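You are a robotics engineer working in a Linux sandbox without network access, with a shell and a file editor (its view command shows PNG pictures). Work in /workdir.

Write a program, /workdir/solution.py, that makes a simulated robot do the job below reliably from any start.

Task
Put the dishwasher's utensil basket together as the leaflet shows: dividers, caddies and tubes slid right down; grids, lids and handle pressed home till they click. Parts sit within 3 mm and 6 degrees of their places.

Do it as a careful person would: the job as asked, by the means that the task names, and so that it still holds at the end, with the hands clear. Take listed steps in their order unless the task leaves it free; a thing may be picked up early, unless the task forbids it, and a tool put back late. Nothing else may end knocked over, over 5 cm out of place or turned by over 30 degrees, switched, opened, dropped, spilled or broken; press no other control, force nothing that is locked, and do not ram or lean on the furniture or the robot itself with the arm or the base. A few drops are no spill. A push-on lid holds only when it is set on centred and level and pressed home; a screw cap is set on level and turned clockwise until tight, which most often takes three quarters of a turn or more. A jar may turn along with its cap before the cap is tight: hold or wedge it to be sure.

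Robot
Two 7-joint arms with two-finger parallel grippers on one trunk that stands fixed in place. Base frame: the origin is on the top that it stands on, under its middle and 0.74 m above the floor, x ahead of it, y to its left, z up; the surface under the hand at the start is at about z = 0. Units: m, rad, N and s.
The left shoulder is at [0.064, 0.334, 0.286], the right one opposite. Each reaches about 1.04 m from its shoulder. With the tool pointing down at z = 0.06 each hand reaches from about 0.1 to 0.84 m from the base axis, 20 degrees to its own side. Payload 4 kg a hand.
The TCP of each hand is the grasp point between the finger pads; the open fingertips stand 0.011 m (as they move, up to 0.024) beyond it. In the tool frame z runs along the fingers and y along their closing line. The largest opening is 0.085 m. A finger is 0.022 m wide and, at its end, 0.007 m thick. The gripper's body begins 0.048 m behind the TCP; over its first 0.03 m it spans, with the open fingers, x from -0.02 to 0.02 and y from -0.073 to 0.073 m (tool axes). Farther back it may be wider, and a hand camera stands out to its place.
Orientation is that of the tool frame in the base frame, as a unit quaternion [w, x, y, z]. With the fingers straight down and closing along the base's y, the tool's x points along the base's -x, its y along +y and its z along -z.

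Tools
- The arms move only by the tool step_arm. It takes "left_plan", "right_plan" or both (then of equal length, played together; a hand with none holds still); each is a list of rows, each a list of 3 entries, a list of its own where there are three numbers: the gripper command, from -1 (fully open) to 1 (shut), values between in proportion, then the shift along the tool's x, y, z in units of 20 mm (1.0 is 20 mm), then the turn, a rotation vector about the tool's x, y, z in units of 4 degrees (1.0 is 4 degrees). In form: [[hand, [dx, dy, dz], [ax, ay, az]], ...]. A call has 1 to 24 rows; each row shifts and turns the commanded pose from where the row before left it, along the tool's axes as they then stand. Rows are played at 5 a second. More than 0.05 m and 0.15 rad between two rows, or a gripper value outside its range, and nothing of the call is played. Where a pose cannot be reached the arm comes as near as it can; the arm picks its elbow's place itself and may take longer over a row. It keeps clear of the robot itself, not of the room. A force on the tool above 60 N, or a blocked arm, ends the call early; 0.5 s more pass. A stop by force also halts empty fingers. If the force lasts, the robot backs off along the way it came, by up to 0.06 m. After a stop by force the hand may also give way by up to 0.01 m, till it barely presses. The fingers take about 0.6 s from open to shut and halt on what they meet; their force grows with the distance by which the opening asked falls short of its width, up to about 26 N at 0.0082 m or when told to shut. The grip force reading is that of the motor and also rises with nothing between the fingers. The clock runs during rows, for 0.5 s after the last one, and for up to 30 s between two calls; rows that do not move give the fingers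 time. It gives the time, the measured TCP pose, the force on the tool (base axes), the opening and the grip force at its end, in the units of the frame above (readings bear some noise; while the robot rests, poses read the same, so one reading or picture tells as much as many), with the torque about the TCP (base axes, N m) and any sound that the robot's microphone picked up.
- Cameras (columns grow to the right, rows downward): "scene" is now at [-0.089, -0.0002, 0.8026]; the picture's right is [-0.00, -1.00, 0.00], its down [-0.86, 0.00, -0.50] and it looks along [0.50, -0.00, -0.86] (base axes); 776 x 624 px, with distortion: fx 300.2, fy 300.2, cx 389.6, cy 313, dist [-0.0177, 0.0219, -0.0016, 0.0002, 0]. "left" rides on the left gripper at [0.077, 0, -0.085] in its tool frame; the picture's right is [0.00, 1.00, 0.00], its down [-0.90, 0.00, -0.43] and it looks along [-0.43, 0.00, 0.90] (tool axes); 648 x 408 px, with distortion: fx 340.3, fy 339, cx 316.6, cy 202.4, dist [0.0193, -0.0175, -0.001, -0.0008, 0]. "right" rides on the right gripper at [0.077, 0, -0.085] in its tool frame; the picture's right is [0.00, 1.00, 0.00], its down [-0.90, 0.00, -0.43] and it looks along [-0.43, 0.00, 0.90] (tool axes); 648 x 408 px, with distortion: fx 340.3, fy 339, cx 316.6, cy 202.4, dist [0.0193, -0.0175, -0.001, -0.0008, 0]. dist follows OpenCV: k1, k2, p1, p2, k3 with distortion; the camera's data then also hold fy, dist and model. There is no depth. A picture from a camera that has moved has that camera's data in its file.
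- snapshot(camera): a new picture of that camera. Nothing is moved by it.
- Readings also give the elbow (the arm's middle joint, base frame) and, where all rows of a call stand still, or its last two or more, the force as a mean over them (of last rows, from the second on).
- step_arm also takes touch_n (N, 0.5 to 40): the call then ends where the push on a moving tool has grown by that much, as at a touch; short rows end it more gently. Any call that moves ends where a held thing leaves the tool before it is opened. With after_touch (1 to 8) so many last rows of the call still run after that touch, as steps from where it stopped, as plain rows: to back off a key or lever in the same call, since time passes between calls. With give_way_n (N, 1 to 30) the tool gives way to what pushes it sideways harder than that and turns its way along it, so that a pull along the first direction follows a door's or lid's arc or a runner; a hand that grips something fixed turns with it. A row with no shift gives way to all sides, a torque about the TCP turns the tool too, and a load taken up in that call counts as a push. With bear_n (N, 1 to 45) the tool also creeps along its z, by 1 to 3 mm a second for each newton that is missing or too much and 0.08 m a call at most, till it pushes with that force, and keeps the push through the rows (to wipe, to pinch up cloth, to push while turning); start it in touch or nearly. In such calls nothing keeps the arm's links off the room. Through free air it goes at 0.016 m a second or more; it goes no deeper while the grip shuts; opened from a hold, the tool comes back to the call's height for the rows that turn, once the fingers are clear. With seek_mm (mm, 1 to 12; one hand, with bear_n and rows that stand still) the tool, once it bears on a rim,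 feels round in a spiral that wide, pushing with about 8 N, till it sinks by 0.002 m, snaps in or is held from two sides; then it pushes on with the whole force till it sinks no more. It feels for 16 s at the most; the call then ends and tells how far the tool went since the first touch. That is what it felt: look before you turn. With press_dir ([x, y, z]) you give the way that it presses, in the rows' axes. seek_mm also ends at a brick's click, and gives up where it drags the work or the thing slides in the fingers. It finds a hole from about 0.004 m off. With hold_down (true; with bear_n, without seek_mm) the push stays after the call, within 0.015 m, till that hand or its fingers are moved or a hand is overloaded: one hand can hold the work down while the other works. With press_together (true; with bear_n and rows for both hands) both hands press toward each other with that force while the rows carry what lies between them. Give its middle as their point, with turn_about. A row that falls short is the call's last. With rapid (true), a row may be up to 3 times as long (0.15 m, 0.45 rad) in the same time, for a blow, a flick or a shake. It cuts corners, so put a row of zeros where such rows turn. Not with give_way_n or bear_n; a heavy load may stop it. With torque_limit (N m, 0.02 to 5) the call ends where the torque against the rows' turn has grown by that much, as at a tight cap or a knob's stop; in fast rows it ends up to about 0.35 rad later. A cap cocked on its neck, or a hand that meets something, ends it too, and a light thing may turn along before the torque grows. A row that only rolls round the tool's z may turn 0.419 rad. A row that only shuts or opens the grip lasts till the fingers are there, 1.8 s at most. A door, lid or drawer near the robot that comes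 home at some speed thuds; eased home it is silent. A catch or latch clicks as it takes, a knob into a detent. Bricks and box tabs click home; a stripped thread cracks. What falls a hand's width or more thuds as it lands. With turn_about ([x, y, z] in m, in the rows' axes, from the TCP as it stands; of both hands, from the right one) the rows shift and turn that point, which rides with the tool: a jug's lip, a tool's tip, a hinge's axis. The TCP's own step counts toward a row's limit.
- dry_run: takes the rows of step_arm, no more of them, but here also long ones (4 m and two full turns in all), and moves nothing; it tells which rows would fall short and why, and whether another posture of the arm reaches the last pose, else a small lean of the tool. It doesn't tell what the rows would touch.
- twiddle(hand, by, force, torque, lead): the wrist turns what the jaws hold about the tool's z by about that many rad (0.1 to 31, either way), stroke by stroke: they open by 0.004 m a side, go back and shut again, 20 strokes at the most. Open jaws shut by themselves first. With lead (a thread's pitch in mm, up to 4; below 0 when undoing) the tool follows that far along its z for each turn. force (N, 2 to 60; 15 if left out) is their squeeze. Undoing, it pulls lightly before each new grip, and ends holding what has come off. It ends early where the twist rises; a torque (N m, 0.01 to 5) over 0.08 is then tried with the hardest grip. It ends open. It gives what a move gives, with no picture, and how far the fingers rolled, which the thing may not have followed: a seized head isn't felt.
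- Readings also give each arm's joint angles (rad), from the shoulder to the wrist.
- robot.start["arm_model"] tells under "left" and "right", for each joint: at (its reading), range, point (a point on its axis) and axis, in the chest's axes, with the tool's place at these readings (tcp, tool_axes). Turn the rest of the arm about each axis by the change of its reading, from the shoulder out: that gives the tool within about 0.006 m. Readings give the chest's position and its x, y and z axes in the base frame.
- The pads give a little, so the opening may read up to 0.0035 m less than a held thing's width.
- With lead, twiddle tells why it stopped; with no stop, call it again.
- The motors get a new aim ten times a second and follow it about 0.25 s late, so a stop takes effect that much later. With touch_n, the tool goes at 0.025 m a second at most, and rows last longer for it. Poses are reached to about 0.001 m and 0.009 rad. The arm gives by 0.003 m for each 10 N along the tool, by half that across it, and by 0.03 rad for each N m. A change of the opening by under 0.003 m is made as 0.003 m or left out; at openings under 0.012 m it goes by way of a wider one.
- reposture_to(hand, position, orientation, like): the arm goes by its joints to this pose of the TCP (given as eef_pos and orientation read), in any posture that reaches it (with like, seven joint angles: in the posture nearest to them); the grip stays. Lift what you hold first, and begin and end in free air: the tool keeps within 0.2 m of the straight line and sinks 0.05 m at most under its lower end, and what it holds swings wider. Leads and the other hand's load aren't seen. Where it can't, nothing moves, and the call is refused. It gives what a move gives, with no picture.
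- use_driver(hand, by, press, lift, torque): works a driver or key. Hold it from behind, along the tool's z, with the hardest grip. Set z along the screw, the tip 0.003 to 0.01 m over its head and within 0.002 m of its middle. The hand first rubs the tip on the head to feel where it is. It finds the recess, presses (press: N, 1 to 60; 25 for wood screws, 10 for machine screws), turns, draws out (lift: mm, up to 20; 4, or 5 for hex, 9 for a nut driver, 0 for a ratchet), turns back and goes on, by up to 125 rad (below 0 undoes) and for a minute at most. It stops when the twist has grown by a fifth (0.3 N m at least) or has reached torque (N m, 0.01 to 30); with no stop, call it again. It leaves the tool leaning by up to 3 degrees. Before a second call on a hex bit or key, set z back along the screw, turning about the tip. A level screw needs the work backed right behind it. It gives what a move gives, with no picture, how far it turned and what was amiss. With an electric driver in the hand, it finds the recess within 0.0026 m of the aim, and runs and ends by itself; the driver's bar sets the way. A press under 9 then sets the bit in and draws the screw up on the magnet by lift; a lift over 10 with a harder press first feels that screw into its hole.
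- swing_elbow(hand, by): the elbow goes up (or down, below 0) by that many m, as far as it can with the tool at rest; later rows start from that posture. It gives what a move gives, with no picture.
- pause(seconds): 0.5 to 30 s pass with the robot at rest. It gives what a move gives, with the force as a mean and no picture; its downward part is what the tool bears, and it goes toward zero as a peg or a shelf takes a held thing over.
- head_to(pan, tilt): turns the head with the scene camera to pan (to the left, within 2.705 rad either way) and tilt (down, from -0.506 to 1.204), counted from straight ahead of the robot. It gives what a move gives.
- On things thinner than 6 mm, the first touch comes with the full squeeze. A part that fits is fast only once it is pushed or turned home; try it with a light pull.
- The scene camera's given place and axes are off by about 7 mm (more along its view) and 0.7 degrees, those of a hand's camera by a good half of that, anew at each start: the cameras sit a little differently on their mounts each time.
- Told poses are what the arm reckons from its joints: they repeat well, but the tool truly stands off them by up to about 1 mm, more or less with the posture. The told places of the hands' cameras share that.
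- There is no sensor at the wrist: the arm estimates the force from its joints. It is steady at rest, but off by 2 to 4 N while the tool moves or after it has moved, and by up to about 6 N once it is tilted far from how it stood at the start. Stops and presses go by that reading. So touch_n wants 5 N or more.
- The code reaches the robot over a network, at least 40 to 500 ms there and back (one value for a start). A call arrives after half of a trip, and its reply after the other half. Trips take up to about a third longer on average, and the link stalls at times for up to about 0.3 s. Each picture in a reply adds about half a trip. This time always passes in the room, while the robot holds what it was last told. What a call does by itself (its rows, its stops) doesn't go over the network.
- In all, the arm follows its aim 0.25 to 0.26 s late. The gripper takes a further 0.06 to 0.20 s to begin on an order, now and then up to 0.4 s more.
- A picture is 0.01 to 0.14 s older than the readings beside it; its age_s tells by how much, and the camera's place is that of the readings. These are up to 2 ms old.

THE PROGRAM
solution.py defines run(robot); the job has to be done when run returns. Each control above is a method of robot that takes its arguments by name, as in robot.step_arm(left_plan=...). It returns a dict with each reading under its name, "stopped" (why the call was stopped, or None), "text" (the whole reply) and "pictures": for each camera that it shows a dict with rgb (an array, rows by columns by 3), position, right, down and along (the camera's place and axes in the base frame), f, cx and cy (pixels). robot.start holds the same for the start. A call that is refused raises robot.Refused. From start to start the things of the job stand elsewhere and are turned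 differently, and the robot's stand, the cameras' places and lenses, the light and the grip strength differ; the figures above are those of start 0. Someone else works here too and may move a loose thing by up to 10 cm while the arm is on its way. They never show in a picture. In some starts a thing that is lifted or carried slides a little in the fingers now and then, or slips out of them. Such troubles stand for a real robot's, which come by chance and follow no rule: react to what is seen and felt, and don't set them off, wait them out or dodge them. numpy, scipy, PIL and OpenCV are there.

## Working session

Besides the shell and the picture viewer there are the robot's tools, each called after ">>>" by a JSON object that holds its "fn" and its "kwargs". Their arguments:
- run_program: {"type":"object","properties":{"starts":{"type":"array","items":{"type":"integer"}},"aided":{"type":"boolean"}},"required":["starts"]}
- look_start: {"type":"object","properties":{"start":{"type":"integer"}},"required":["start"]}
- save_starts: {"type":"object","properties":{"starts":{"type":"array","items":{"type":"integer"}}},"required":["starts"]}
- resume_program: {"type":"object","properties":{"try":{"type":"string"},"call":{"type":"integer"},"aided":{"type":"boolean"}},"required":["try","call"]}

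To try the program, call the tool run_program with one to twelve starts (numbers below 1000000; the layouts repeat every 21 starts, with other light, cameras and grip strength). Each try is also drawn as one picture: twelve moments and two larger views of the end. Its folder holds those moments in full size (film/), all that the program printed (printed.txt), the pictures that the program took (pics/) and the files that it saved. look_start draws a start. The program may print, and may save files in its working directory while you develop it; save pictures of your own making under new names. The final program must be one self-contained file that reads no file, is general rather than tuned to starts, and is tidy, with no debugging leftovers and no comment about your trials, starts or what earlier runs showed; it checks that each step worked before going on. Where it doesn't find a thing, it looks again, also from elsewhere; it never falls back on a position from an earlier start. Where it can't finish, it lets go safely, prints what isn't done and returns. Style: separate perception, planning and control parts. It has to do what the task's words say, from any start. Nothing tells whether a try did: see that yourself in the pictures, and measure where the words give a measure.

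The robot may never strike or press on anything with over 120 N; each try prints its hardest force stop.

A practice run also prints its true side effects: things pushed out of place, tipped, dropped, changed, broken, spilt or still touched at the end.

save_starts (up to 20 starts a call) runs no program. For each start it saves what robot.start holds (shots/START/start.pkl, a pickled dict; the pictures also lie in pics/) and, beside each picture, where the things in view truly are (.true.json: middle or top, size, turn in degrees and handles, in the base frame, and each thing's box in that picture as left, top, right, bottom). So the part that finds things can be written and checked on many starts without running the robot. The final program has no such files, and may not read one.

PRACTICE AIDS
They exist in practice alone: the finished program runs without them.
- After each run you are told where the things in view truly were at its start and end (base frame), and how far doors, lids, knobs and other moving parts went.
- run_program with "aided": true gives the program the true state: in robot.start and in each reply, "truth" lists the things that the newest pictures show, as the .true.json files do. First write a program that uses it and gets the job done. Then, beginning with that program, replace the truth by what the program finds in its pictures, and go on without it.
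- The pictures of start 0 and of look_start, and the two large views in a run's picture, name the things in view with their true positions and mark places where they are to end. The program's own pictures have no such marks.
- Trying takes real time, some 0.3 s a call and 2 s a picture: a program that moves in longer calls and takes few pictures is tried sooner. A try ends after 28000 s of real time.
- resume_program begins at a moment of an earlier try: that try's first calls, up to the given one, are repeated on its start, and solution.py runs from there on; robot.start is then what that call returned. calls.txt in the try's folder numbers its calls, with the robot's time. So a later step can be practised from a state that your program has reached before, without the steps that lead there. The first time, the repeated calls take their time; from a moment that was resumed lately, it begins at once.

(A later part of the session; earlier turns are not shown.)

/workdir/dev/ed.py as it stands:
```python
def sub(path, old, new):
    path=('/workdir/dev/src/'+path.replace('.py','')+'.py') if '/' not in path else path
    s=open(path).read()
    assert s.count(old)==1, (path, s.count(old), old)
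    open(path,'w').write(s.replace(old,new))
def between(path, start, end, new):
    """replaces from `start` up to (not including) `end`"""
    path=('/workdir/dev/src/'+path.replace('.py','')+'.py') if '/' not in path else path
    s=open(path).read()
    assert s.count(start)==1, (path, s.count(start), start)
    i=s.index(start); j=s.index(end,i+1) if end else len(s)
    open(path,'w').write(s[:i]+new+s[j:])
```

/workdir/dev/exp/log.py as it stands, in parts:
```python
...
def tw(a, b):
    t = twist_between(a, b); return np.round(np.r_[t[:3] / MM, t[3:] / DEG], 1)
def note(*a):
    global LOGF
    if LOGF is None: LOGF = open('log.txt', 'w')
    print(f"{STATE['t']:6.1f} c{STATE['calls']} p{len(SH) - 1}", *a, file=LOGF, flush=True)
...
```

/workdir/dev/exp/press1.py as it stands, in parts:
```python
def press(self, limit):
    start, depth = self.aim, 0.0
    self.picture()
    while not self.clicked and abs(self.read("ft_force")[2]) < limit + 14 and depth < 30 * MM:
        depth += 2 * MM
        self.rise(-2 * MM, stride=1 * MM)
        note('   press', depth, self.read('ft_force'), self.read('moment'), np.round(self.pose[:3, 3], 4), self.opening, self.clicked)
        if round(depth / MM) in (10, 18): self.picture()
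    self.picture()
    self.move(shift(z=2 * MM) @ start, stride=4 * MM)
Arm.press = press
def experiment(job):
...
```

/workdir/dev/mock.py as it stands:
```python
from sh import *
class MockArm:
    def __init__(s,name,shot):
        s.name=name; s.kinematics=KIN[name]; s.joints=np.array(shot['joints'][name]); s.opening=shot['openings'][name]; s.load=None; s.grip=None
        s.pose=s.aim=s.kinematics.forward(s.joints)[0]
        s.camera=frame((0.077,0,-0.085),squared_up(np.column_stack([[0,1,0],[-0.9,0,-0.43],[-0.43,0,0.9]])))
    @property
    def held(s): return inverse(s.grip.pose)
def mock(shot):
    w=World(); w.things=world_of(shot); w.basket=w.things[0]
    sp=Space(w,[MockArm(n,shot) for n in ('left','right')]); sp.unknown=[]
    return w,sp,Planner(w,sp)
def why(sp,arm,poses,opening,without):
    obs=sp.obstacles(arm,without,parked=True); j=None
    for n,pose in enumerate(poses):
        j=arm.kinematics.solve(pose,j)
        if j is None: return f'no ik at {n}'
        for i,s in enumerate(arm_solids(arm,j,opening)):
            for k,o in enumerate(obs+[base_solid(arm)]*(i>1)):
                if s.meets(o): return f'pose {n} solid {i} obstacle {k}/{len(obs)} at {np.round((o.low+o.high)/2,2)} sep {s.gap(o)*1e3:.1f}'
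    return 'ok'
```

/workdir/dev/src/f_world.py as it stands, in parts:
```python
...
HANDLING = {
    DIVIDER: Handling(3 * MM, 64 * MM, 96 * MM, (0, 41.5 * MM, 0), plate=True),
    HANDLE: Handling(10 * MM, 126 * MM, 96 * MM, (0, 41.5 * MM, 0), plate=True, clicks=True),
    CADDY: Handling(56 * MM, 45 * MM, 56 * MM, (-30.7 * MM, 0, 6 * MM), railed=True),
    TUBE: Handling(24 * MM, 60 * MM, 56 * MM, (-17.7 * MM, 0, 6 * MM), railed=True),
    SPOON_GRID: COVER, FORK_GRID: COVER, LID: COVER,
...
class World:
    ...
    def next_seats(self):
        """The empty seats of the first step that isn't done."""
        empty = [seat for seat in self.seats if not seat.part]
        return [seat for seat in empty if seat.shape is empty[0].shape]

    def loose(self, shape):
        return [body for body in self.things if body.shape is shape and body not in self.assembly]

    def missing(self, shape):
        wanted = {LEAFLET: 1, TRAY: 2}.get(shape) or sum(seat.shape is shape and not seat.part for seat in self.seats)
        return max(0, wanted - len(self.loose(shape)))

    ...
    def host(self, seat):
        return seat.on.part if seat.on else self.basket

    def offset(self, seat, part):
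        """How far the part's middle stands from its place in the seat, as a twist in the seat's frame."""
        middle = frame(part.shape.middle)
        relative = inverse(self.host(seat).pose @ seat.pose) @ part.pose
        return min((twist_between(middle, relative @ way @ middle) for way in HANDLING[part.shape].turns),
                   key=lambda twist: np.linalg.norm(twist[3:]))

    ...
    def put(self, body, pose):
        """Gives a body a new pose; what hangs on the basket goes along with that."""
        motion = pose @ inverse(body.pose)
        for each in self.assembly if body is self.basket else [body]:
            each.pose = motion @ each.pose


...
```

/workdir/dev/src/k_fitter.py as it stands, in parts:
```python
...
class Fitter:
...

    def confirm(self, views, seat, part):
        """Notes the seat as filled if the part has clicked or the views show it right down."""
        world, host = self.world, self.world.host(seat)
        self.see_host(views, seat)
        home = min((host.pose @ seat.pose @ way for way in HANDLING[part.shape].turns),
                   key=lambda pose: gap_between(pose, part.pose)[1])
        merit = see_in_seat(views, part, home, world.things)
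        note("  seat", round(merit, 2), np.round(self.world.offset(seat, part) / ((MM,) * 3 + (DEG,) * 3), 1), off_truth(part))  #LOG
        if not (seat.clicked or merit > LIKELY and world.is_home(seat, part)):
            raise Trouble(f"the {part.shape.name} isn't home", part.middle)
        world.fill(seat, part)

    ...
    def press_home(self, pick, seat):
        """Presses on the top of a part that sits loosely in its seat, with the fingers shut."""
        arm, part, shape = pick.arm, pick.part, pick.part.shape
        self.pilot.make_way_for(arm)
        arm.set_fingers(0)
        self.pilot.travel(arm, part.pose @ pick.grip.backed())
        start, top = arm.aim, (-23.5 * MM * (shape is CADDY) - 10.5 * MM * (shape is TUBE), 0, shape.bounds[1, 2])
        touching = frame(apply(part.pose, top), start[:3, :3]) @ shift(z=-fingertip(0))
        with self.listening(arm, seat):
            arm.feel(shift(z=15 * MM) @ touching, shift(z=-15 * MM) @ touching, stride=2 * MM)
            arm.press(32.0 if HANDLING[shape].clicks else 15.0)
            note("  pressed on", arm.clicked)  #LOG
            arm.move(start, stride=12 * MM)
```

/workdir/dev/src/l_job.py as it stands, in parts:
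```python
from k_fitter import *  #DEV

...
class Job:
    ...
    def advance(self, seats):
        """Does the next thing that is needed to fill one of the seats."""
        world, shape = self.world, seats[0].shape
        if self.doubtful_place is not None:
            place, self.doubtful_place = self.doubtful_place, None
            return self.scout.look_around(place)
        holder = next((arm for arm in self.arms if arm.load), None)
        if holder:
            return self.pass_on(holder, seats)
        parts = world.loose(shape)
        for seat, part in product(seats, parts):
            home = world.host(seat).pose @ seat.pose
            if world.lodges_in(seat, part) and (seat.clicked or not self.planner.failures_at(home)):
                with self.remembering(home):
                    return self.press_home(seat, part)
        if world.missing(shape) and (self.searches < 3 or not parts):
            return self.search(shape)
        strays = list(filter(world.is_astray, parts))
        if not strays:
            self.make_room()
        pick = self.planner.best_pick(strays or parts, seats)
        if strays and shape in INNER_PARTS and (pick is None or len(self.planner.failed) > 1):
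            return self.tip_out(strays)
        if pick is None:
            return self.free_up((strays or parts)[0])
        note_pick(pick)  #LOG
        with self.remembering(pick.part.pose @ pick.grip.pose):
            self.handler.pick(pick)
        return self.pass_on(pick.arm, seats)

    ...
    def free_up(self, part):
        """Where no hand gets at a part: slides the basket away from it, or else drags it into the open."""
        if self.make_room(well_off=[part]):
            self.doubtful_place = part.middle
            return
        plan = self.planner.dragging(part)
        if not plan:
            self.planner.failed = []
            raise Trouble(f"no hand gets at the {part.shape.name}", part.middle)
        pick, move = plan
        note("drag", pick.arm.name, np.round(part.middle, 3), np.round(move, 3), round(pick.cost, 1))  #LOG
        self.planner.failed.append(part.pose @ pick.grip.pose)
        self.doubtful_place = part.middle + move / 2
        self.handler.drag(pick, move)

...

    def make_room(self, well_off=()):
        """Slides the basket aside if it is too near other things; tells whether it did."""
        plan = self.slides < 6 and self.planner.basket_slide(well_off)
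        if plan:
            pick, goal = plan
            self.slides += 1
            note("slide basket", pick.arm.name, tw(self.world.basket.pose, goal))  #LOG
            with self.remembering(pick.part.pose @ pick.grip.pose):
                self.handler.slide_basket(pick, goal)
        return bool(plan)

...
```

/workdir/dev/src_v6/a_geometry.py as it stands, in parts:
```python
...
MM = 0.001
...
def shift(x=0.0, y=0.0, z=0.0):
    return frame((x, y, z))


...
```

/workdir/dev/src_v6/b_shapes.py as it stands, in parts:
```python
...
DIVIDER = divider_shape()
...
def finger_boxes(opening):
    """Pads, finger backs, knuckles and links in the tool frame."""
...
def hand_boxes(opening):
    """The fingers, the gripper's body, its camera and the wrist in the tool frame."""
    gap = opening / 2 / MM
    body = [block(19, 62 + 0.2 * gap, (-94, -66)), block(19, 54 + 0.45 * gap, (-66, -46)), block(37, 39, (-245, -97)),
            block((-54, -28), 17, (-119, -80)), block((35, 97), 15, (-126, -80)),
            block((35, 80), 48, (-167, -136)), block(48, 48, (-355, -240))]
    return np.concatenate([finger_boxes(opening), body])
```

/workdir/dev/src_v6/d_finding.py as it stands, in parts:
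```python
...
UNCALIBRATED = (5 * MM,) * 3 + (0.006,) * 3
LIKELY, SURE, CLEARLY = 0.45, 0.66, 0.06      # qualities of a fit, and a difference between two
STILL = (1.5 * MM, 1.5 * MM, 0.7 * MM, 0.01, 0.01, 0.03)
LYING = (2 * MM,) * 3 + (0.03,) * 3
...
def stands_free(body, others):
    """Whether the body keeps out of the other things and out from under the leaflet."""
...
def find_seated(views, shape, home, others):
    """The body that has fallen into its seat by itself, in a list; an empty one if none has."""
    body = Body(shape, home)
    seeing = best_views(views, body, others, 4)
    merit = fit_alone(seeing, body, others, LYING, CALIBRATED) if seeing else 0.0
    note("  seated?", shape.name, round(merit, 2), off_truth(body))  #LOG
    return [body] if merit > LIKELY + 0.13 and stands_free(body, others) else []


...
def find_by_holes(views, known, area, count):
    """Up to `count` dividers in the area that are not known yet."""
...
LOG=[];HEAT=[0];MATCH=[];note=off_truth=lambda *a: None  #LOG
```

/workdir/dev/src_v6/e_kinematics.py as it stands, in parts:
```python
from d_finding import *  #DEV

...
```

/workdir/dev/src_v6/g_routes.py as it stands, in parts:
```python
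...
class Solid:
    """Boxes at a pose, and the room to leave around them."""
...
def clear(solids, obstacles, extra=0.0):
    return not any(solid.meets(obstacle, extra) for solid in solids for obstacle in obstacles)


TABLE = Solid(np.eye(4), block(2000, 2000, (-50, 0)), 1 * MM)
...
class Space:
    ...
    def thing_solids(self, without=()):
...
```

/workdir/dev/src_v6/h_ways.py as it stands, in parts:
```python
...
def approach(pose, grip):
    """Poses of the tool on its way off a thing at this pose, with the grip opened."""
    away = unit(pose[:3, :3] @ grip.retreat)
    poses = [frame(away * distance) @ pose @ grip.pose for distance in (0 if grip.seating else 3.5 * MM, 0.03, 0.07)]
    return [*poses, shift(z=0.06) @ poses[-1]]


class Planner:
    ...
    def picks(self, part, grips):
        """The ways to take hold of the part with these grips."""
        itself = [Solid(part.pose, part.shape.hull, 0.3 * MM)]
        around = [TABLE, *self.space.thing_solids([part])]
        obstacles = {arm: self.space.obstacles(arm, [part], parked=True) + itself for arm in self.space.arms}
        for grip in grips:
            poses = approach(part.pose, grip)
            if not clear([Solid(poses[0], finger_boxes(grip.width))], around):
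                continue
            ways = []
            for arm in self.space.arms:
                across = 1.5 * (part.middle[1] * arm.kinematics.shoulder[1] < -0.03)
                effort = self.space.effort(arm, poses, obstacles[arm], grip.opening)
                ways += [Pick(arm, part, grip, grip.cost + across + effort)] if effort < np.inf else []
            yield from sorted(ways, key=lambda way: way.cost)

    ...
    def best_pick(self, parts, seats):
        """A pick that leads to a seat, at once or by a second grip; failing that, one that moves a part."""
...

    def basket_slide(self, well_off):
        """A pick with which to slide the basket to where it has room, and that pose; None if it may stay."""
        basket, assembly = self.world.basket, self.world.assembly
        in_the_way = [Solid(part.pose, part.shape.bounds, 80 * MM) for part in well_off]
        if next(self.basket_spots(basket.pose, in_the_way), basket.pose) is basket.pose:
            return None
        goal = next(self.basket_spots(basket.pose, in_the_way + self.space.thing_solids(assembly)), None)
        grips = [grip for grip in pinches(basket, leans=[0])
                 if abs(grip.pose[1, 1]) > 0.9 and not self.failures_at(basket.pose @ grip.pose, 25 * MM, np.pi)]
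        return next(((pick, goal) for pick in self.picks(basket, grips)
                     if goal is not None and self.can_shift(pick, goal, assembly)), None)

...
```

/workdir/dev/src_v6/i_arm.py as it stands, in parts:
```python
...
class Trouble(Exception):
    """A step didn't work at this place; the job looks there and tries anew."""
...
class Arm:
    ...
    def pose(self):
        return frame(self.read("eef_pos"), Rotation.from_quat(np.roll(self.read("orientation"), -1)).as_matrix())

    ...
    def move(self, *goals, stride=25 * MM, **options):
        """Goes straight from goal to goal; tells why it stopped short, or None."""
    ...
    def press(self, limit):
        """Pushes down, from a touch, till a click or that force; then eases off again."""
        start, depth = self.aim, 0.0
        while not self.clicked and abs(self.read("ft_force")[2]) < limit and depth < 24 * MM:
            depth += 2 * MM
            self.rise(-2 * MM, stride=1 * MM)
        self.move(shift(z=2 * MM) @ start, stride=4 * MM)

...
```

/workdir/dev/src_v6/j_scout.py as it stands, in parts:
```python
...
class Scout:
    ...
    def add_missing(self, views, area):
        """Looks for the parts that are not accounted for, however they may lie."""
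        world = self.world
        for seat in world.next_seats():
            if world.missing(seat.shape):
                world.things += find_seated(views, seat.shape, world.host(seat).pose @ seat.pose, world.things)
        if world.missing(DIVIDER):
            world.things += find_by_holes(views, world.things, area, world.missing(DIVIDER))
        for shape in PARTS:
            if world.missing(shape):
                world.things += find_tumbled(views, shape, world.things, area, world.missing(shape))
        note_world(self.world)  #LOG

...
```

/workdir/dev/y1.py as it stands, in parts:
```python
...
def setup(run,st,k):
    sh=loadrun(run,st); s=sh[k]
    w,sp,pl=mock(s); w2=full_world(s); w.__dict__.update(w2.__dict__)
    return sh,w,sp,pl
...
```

```bash
cd /workdir/dev; python3 - <<'E'
from ed import *
sub('h_ways','''        itself = [Solid(part.pose, part.shape.hull, 0.3 * MM)]
        around = [TABLE, *self.space.thing_solids([part])]
        obstacles = {arm: self.space.obstacles(arm, [part], parked=True) + itself for arm in self.space.arms}
        for grip in grips:
            poses = approach(part.pose, grip)
            if not clear([Solid(poses[0], finger_boxes(grip.width))], around):
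                continue
''','''        itself = [Solid(part.pose, part.shape.hull, 0.3 * MM)]
        around = [TABLE, *self.space.thing_solids([part])]
        obstacles = {arm: self.space.obstacles(arm, [part], parked=True) for arm in self.space.arms}
        for grip in grips:
            poses = approach(part.pose, grip)
            if not (clear([Solid(poses[0], finger_boxes(grip.width))], around)
                    and clear((Solid(pose, hand_boxes(grip.opening)) for pose in poses), itself)):
                continue
''')
sub('h_ways','''    def basket_slide(self, well_off):
        """A pick with which to slide the basket to where it has room, and that pose; None if it may stay."""
        basket, assembly = self.world.basket, self.world.assembly
        in_the_way = [Solid(part.pose, part.shape.bounds, 80 * MM) for part in well_off]
''','''    def basket_slide(self, in_the_way):
        """A pick with which to slide the basket to where it has room, and that pose; None if it may stay."""
        basket, assembly = self.world.basket, self.world.assembly
''')
sub('l_job','''        if self.make_room(well_off=[part]):
''','''        if any(self.make_room([Solid(part.pose, part.shape.bounds, room * MM)]) for room in (80, 45)):
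''')
sub('l_job','''    def make_room(self, well_off=()):
        """Slides the basket aside if it is too near other things; tells whether it did."""
        plan = self.slides < 6 and self.planner.basket_slide(well_off)
''','''    def make_room(self, in_the_way=()):
        """Slides the basket aside if it is too near other things or these solids; tells whether it did."""
        plan = self.slides < 6 and self.planner.basket_slide(list(in_the_way))
''')
sub('d_finding','''LIKELY, SURE, CLEARLY = 0.45, 0.66, 0.06      # qualities of a fit, and a difference between two
''','''FAINT, LIKELY, SURE = 0.36, 0.45, 0.66      # qualities of a fit
CLEARLY = 0.06                              # a difference between two of them
''')
sub('d_finding','''    return [body] if merit > LIKELY + 0.13 and stands_free(body, others) else []''','''    return [body] if merit > (FAINT if shape is DIVIDER else LIKELY + 0.13) and stands_free(body, others) else []''')
sub('j_scout','''        for seat in world.next_seats():
            if world.missing(seat.shape):
                world.things += find_seated(views, seat.shape, world.host(seat).pose @ seat.pose, world.things)
        if world.missing(DIVIDER):
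            world.things += find_by_holes(views, world.things, area, world.missing(DIVIDER))
''','''        if world.missing(DIVIDER):
            world.things += find_by_holes(views, world.things, area, world.missing(DIVIDER))
        for seat in world.next_seats():
            if world.missing(seat.shape):
                world.things += find_seated(views, seat.shape, world.host(seat).pose @ seat.pose, world.things)
''')
sub('i_arm','''        """Pushes down, from a touch, till a click or that force; then eases off again."""''','''        """Pushes down, from a touch, till a click or that force, and eases off again; gives the lowest pose."""''')
sub('i_arm','''        self.move(shift(z=2 * MM) @ start, stride=4 * MM)
''','''        lowest = self.pose
        self.move(shift(z=2 * MM) @ start, stride=4 * MM)
        return lowest
''')
sub('k_fitter','''            arm.press(32.0 if HANDLING[shape].clicks else 15.0)
            note("  pressed on", arm.clicked)  #LOG
            arm.move(start, stride=12 * MM)
''','''            lowest = arm.press(32.0 if HANDLING[shape].clicks else 15.0)
            note("  pressed on", arm.clicked, round(((lowest - touching)[2, 3] + self.world.offset(seat, part)[2]) / MM, 1))  #LOG
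            arm.move(start, stride=12 * MM)
        if (touching - lowest)[2, 3] > self.world.offset(seat, part)[2] + 6 * MM:
            raise Trouble(f"no {shape.name} is to be felt in its seat", part.middle)
''')
sub('k_fitter','''    def confirm(self, views, seat, part):''','''    def confirm(self, views, seat, part, least=LIKELY):''')
sub('k_fitter','''merit > LIKELY and world.is_home''','''merit > least and world.is_home''')
sub('l_job','''seat, part)

    def search''','''seat, part, FAINT if part.shape is DIVIDER else LIKELY)

    def search''')
E
grep -n "well_off" src/*.py exp/*.py y*.py; cat > a2.py <<'E'
from y1 import *
for k in (32,37,62,86):
    sh,w,sp,pl=setup(30,6,k)
    part=w.loose(DIVIDER)[0]; t=time.time()
    p=pl.best_pick([part],w.next_seats()); print(k,p and (p.arm.name,p.grip.width,p.cost),time.time()-t)
    if not p:
      for room in (80,45):
        t=time.time(); r=pl.basket_slide([Solid(part.pose,part.shape.bounds,room*MM)]); print('  ',room,r and tw(w.basket.pose,r[1]),time.time()-t)
        if r:
            w.put(w.basket,r[1]); p=pl.best_pick([part],w.next_seats()); print('  ',p and (p.arm.name,p.grip.width,p.cost)); break
E
python3 a2.py
```

```text
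32 ('left', np.float64(0.083), np.float64(3.1135799122193593)) 0.7522380352020264
37 ('left', np.float64(0.083), np.float64(1.6043837716857219)) 0.7992737293243408
62 None 0.06633377075195312
   80 None 2.146327257156372
   45 [-115.   20.    0.    0.   -0.    8.] 3.021317958831787
   ('left', np.float64(0.083), np.float64(3.377029691927067))
86 None 0.07234501838684082
   80 None 1.997359275817871
   45 [-95.  10.   0.  -0.   0. -16.] 2.6440553665161133
   ('left', np.float64(0.083), np.float64(3.405531153592186))
```

```bash
cd /workdir/dev && cp -r src src_v7 && wc -l src/* && cat cfg.txt && ls ../runs | tail -5
```

```text
   122 src/a_geometry.py
   243 src/b_shapes.py
   337 src/c_vision.py
   593 src/d_finding.py
    74 src/e_kinematics.py
   202 src/f_world.py
   212 src/g_routes.py
   267 src/h_ways.py
   201 src/i_arm.py
   148 src/j_scout.py
   350 src/k_fitter.py
   193 src/l_job.py
  2942 total
dict(seed=7, prob=dict(default=0, divider=0.9), until='spoon grid', when=(3,9), to=('in','rim','rim','way'))
030_start13
030_start17
030_start4
030_start6
030_start9
```

```bash
cd /workdir/dev && cat src/k_fitter.py
```

```text
from j_scout import *  #DEV


# ======================================================================
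# Control: taking hold and letting go
# ======================================================================

class Handler:
    def __init__(self, world, space, pilot):
        self.world, self.space, self.pilot = world, space, pilot

    def see(self, views, body):
        """Updates the pose of a thing that is about where it was; tells whether the views show it there."""
        others = [other for other in self.world.things if other is not body]
        standing = body in self.world.assembly
        if standing:
            self.world.put(body, levelled(body.pose))
        seen, merit = follow(views, body, others, STANDING if standing else STILL if is_upright(body) else LYING)
        if body.shape in (CADDY, TUBE) and not standing and merit > 0.7 * LIKELY:
            turned, turned_merit = check_turn(views, seen, others)
            if turned_merit > merit and gap_between(seen.pose, turned.pose)[1] > 4 * DEG:
                seen, merit = turned, turned_merit
        STATE['host'] = merit  #LOG
        if not standing or merit < LIKELY:  #LOG
            note("see", body.shape.name, round(merit, 2), tw(body.pose, seen.pose), off_truth(seen))  #LOG
        if merit < LIKELY + 0.1 * (not standing):
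            return False
        self.world.put(body, seen.pose)
        return True

    def see_from_aside(self, arm, body):
        """A picture of the body from another side than the hand's camera is on."""
        obstacles, side = self.space.obstacles(arm), heading(arm.aim)
        poses = (look_pose(arm, body.middle, side + turned * DEG, 55 * DEG, 0.3) for turned in (60, -60, 120, -120, 180))
        return [self.pilot.picture_from(arm, pose)
                for pose in islice((pose for pose in poses if self.space.reachable(arm, pose, obstacles)), 1)]

    def close_in(self, arm, body, grip):
        """Brings the open hand before the body, as a last look shows it."""
        start, views = body.pose, []
        for _ in range(3):
            before = body.pose
            views.append(self.pilot.picture_from(arm, body.pose @ grip.backed()))
            if not self.see(views, body):
                views += self.see_from_aside(arm, body) if len(views) == 1 else []
                if not self.see(views, body):
                    raise Trouble(f"the {body.shape.name} isn't where it was", body.middle)
            distance, angle = gap_between(start @ grip.pose, body.pose @ grip.pose)
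            if distance > 12 * MM or angle > 12 * DEG:
                raise Trouble(f"the {body.shape.name} isn't as it was")
            distance, angle = gap_between(before @ grip.pose, body.pose @ grip.pose)
            if distance < 2.5 * MM and angle < 3 * DEG:
                break
        self.pilot.travel(arm, body.pose @ grip.backed())

    @staticmethod
    def straddle(arm, goal, grip):
        """Gets the fingers over a thing that is barely narrower than they open: one goes first and nudges it."""
        tip = shift(0, grip.opening / 2, fingertip(grip.opening))
        rolled = tip @ turn(x=6 * DEG) @ inverse(tip)
        outside = goal @ shift(y=4 * MM) @ rolled
        arm.feel(outside @ shift(z=-25 * MM), outside @ shift(z=-6 * MM))
        arm.feel(outside @ shift(z=4 * MM), stride=1 * MM)
        nudged = frame(-7 * MM * goal[:3, 1]) @ arm.aim
        arm.feel(nudged, nudged @ inverse(rolled), stride=2 * MM, touch=12.0)

    def take_hold(self, arm, body, grip):
        arm.set_fingers(grip.opening)
        self.close_in(arm, body, grip)
        start, goal = arm.aim, body.pose @ grip.pose
        if grip.opening - grip.width < 5 * MM:
            self.straddle(arm, goal, grip)
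        else:
            arm.feel(goal)
        if gap_between(arm.pose, goal)[0] < 6 * MM:
            arm.set_fingers(grip.width - 12 * MM)
            note("gripped", arm.opening, tw(goal, arm.pose))  #LOG
            if arm.has_between_pads(grip.width):
                arm.load, arm.grip = body, grip
                return
        note("missed", arm.opening, tw(goal, arm.pose))  #LOG
        arm.set_fingers(grip.opening)
        arm.move(start, stride=12 * MM)
        raise Trouble(f"the fingers didn't close on the {body.shape.name}", body.middle)

    def pick(self, pick):
        self.pilot.make_way_for(pick.arm)
        self.take_hold(pick.arm, pick.part, pick.grip)
        pick.arm.rise(20 * MM, stride=7 * MM)

    def see_held(self, arm, views):
        """Updates how the load lies in the hand; tells whether the views show it."""
        body, tool = arm.load, views[0].tool
        merit = see_in_hand(views, body, arm.held, self.world.things)
        STATE['held'] = merit  #LOG
        if merit > LIKELY:
            arm.grip = arm.grip.slid_to(inverse(between_pads(body, inverse(tool) @ body.pose, arm.held)))
        body.pose = tool @ arm.held
        return merit > LIKELY

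    @staticmethod
    def let_go(arm, share=1.0):
        """Opens the fingers a little and draws them off."""
        body, grip, arm.load = arm.load, arm.grip, None
        arm.set_fingers(grip.width + 10 * MM)
        arm.move(frame(share * body.pose[:3, :3] @ grip.retreat) @ arm.aim, stride=12 * MM)

    def set_down(self, arm, goal):
        """Lowers the load to the table."""
        self.pilot.make_way_for(arm)
        self.see_held(arm, [self.pilot.picture_from(arm, shift(z=30 * MM) @ goal @ arm.grip.pose)])
        arm.feel(*(shift(z=height) @ goal @ arm.grip.pose for height in (20 * MM, -8 * MM)), stride=2 * MM)
        arm.rise(1 * MM)
        self.let_go(arm)

    def set_down_below(self, arm):
        """Lowers the load onto whatever is under it."""
        arm.feel(shift(z=-arm.load.middle[2]) @ arm.aim)
        self.let_go(arm)

    def hand_over(self, arm, placing):
        taker, part = self.space.other(arm), arm.load
        self.pilot.make_way_for(arm)
        self.pilot.travel(arm, placing.goal @ arm.grip.pose)
        taker.set_fingers(placing.taking.opening)
        self.see_held(arm, [self.pilot.picture(arm),
                            self.pilot.picture_from(taker, part.pose @ placing.taking.backed(2))])
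        taker.feel(part.pose @ placing.taking.backed())
        self.take_hold(taker, part, placing.taking)
        self.let_go(arm, share=2)

    def drag(self, pick, move):
        """Bears on a part with the shut fingers and draws it along the table."""
        arm, part = pick.arm, pick.part
        self.pilot.make_way_for(arm)
        arm.set_fingers(0)
        self.close_in(arm, part, pick.grip)
        arm.feel(*(shift(z=height) @ part.pose @ pick.grip.pose for height in (8 * MM, -25 * MM)), stride=2 * MM)
        note("  bearing", arm.read("ft_force"), arm.pose[:3, 3])  #LOG
        arm.move(frame(move) @ arm.aim, stride=3 * MM, bear_n=8.0, press_dir=(-arm.aim[2, :3]).tolist())
        note("  bearing", arm.read("ft_force"), arm.pose[:3, 3])  #LOG
        arm.aim = arm.pose
        part.pose = frame(move) @ part.pose
        arm.rise(40 * MM)

    def slide_basket(self, pick, goal):
        arm, basket = pick.arm, self.world.basket
        self.pilot.make_way_for(arm)
        self.take_hold(arm, basket, pick.grip)
        start = basket.pose
        arm.feel(goal @ pick.grip.pose, touch=12.0)
        self.let_go(arm)
        reached, basket.pose = basket.pose, start
        self.world.put(basket, reached)
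        self.see([self.pilot.picture(arm)], basket)
        note("slid", round(STATE['host'], 2), tw(goal, basket.pose))  #LOG

    def pour(self, arm, tools):
        """Takes the held basket through these poses of the tool, and back at the height of the last one."""
        self.pilot.travel(arm, tools[0])
        for tool in tools[1:]:
            self.swing_with(arm, tool)
            arm.picture()  #LOG
        for tool in tools[-4::-2]:
            self.swing_with(arm, shift(z=max(0.0, (tools[-1] - tool)[2, 3])) @ tool)

    @staticmethod
    def swing_with(arm, goal):
        joints = arm.kinematics.solve(goal, arm.joints)
        if joints is None or arm.swing(joints, goal):
            arm.feel(goal, touch=20.0)


# ======================================================================
# Control: putting a part into its seat
# ======================================================================

# Shifts of the aim, in the part's x and y, for one try after another.
TRIES = np.array([(0, 0), (0, 0), (1, 0), (-1, 0), (0, 1), (0, -1), (2, 0), (-2, 0)]) * MM


class Fitter:
    def __init__(self, world, space, pilot, handler):
        self.world, self.space, self.pilot, self.handler = world, space, pilot, handler

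    def agree_on_basket(self, views):
        """Brings the views in line with one another by the basket, which they all show."""
        world, told = self.world, [view.pose for view in views]
        others = [body for body in world.things if body is not world.basket]
        for _ in range(2):
            seen = Body(world.basket.shape, levelled(world.basket.pose))
            merit = register(views, seen, others)
            STATE['host'] = merit  #LOG
            if merit > LIKELY + 0.1:
                return world.put(world.basket, seen.pose)
            note("basket?", round(merit, 2), tw(world.basket.pose, seen.pose))  #LOG
            for view, pose in zip(views, told):
                view.pose = pose
            self.handler.see(views, world.basket)
        raise Trouble("the basket isn't where it was", world.basket.middle)

    def see_host(self, views, seat):
        self.agree_on_basket(views)
        if seat.on:
            seat.on.part.pose = self.world.basket.pose @ seat.on.pose
            fit_alone(views, seat.on.part, self.world.things, HANGING, REGISTERED)

    def look_at_work(self, cameras, seat):
        """Sees the held part and its seat's host in the same pictures; gives the part's pose."""
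        world, arm, part, host = self.world, cameras[0], cameras[0].load, self.world.host(seat)
        views = [self.pilot.picture(each) for each in cameras]
        held, before = arm.held, host.pose  #LOG
        self.see_host(views, seat)
        views[0].tool = tool = views[0].pose @ inverse(arm.camera @ arm.mount)
        if not (self.handler.see_held(arm, views) and arm.grip.seating):
            arm.grip = replace(arm.grip, seating=False)
            arm.feel(shift(z=60 * MM) @ arm.aim, touch=15.0)
            raise Trouble(f"the {part.shape.name} isn't held as it was")
        seen = Body(host.shape, host.pose)
        fit(views, {part: Play(tool, in_hand_spread(part)), seen: Play(seen.pose, HANGING if seat.on else STANDING)},
            [body for body in world.things if body is not host], work_spreads(views))
        world.put(host, seen.pose)
        note("work", np.round([STATE['held'], STATE['host']], 2), "held", tw(held, inverse(tool) @ part.pose), "host", tw(before, host.pose))  #LOG
        return part.pose

    def line_up(self, cameras, seat, wanted, key):
        """Brings the held part to the wanted pose, which is given in the frame of the seat's host."""
        arm, host = cameras[0], self.world.host(seat)
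        for leeway in np.arange(0.6, 1.1, 0.1) * MM:
            pose = self.look_at_work(cameras, seat)
            miss = twist_between(pose @ key, host.pose @ wanted @ key)
            note("  miss", tw(wanted @ key, inverse(host.pose) @ pose @ key))  #LOG
            turned = np.abs(miss[3:]).max() > (0.6 if HANDLING[arm.load.shape].plate else 1.2) * DEG
            if not turned and np.abs(miss[:2]).max() < leeway and abs(miss[2]) < 1.2 * MM:
                break
            arm.feel(host.pose @ wanted @ inverse(pose) @ arm.aim if turned else frame(miss[:3].round(3)) @ arm.aim)

    def post_watcher(self, arm, ready, seated):
        """Brings the other hand's camera to see the held part at its seat; gives the hands that look."""
        watcher, shape = self.space.other(arm), arm.load.shape
        points = [HANDLING[shape].key + 8 * MM * corners_of(np.array([[-1] * 3, [1] * 3])), corners_of(shape.bounds)]
        watcher.set_fingers(WIDEST)
        poses = self.space.watch_poses(watcher, apply(ready, np.concatenate(points)), seated @ arm.grip.pose)
        for pose in islice(poses, 3):
            with suppress(Trouble):
                self.pilot.travel(watcher, pose)
                note("  watcher", np.round(pose[:3, 3], 2))  #LOG
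                return [arm, watcher]
        note("  watcher", False)  #LOG
        self.pilot.park(watcher)
        return [arm]

    def put_in(self, arm, seat, goal):
        """Lines the held part up with its seat and slides it down; gives the hands that look on."""
        host, handling = self.world.host(seat), HANDLING[seat.shape]
        mouth, camera_side = handling.mouth, arm.grip.pose[1, 0] > 0
        key = (HALF_TURN if handling.plate and not camera_side else np.eye(4)) @ frame(handling.key)

        def place(height, along=0.0, tilt=0.0, out=0.0):
            return shift(z=height) @ goal @ key @ shift(out, along) @ turn(x=-tilt) @ inverse(key)

        corner_first = (-1.3 * MM, 4 * DEG) if handling.plate else (0.0, 0.0)
        ready, aside = place(mouth + 5 * MM, *corner_first), 4 * MM * handling.railed
        high = place(CARRY_HEIGHT - (host.pose @ goal)[2, 3], *corner_first, out=aside)
        entry = [place(mouth - 5 * MM)]
        if handling.plate:
            entry = [place(mouth - 1.5 * MM, *corner_first), place(mouth - 4 * MM, 0.7 * MM, 4 * DEG),
                     place(mouth - 8 * MM, 1.2 * MM, 4 * DEG), place(mouth - 9 * MM, 0.8 * MM)]
        self.pilot.make_way_for(arm)
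        self.pilot.travel(arm, host.pose @ high @ arm.grip.pose)
        cameras = self.post_watcher(arm, host.pose @ ready, host.pose @ goal)
        way_down = [high, place(mouth + 5 * MM, *corner_first, out=aside)]
        for change in TRIES:
            self.look_at_work(cameras, seat)
            arm.feel(*(host.pose @ pose @ arm.grip.pose for pose in way_down))
            way_down = way_down[-1:]
            self.line_up(cameras, seat, ready, key)
            lined_up, base = arm.aim, shift(*change) @ inverse(host.pose @ ready) @ arm.aim
            stopped = arm.feel(*(host.pose @ pose @ base for pose in (ready, *entry)), stride=1 * MM)
            note("  entry", stopped and stopped[:30], tw(goal, inverse(host.pose) @ arm.pose @ arm.held))  #LOG
            if not stopped and self.slide_down(arm, host.pose @ goal @ key, key):
                return cameras
            arm.move(shift(z=(lined_up - arm.aim)[2, 3] + 4 * MM) @ arm.aim, stride=5 * MM)
        raise Trouble(f"the {seat.shape.name} doesn't go in", host.middle)

    @staticmethod
    def slide_down(arm, key_goal, key):
        """Lowers the part till it stands on something; tells whether it has gone in."""
        def height():
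            return (arm.load.pose @ key - key_goal)[2, 3]

        for _ in range(3):
            if height() < 12 * MM or not arm.feel(shift(z=8 * MM - height()) @ arm.aim, stride=4 * MM):
                arm.feel(shift(z=-10 * MM - height()) @ arm.aim, stride=1 * MM)
            note("  down", round(height() / MM, 1), arm.read("ft_force"))  #LOG
            if height() < 3.5 * MM:
                return True
            if height() > HANDLING[arm.load.shape].mouth - 15 * MM:
                return False
        return height() < 20 * MM

    def confirm(self, views, seat, part, least=LIKELY):
        """Notes the seat as filled if the part has clicked or the views show it right down."""
        world, host = self.world, self.world.host(seat)
        self.see_host(views, seat)
        home = min((host.pose @ seat.pose @ way for way in HANDLING[part.shape].turns),
                   key=lambda pose: gap_between(pose, part.pose)[1])
        merit = see_in_seat(views, part, home, world.things)
        note("  seat", round(merit, 2), np.round(self.world.offset(seat, part) / ((MM,) * 3 + (DEG,) * 3), 1), off_truth(part))  #LOG
        if not (seat.clicked or merit > least and world.is_home(seat, part)):
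            raise Trouble(f"the {part.shape.name} isn't home", part.middle)
        world.fill(seat, part)

    @staticmethod
    @contextmanager
    def listening(arm, seat):
        """Takes a click that is heard meanwhile as the seat's."""
        arm.clicked = False
        try:
            yield
        finally:
            seat.clicked |= arm.clicked and HANDLING[seat.shape].clicks

    def mount(self, arm, placing):
        part, seat, clicks = arm.load, placing.seat, HANDLING[arm.load.shape].clicks
        with self.listening(arm, seat):
            cameras = self.put_in(arm, seat, placing.goal)
            if clicks:
                arm.press(32.0)
                note("  pressed", arm.clicked)  #LOG
            self.handler.let_go(arm, share=1.15)
        if clicks and not seat.clicked:
            raise Trouble(f"the {part.shape.name} didn't click", part.middle)
        self.confirm([self.pilot.picture(each) for each in cameras], seat, part)

    def press_home(self, pick, seat):
        """Presses on the top of a part that sits loosely in its seat, with the fingers shut."""
        arm, part, shape = pick.arm, pick.part, pick.part.shape
        self.pilot.make_way_for(arm)
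        arm.set_fingers(0)
        self.pilot.travel(arm, part.pose @ pick.grip.backed())
        start, top = arm.aim, (-23.5 * MM * (shape is CADDY) - 10.5 * MM * (shape is TUBE), 0, shape.bounds[1, 2])
        touching = frame(apply(part.pose, top), start[:3, :3]) @ shift(z=-fingertip(0))
        with self.listening(arm, seat):
            arm.feel(shift(z=15 * MM) @ touching, shift(z=-15 * MM) @ touching, stride=2 * MM)
            lowest = arm.press(32.0 if HANDLING[shape].clicks else 15.0)
            note("  pressed on", arm.clicked, round(((lowest - touching)[2, 3] + self.world.offset(seat, part)[2]) / MM, 1))  #LOG
            arm.move(start, stride=12 * MM)
        if (touching - lowest)[2, 3] > self.world.offset(seat, part)[2] + 6 * MM:
            raise Trouble(f"no {shape.name} is to be felt in its seat", part.middle)
```

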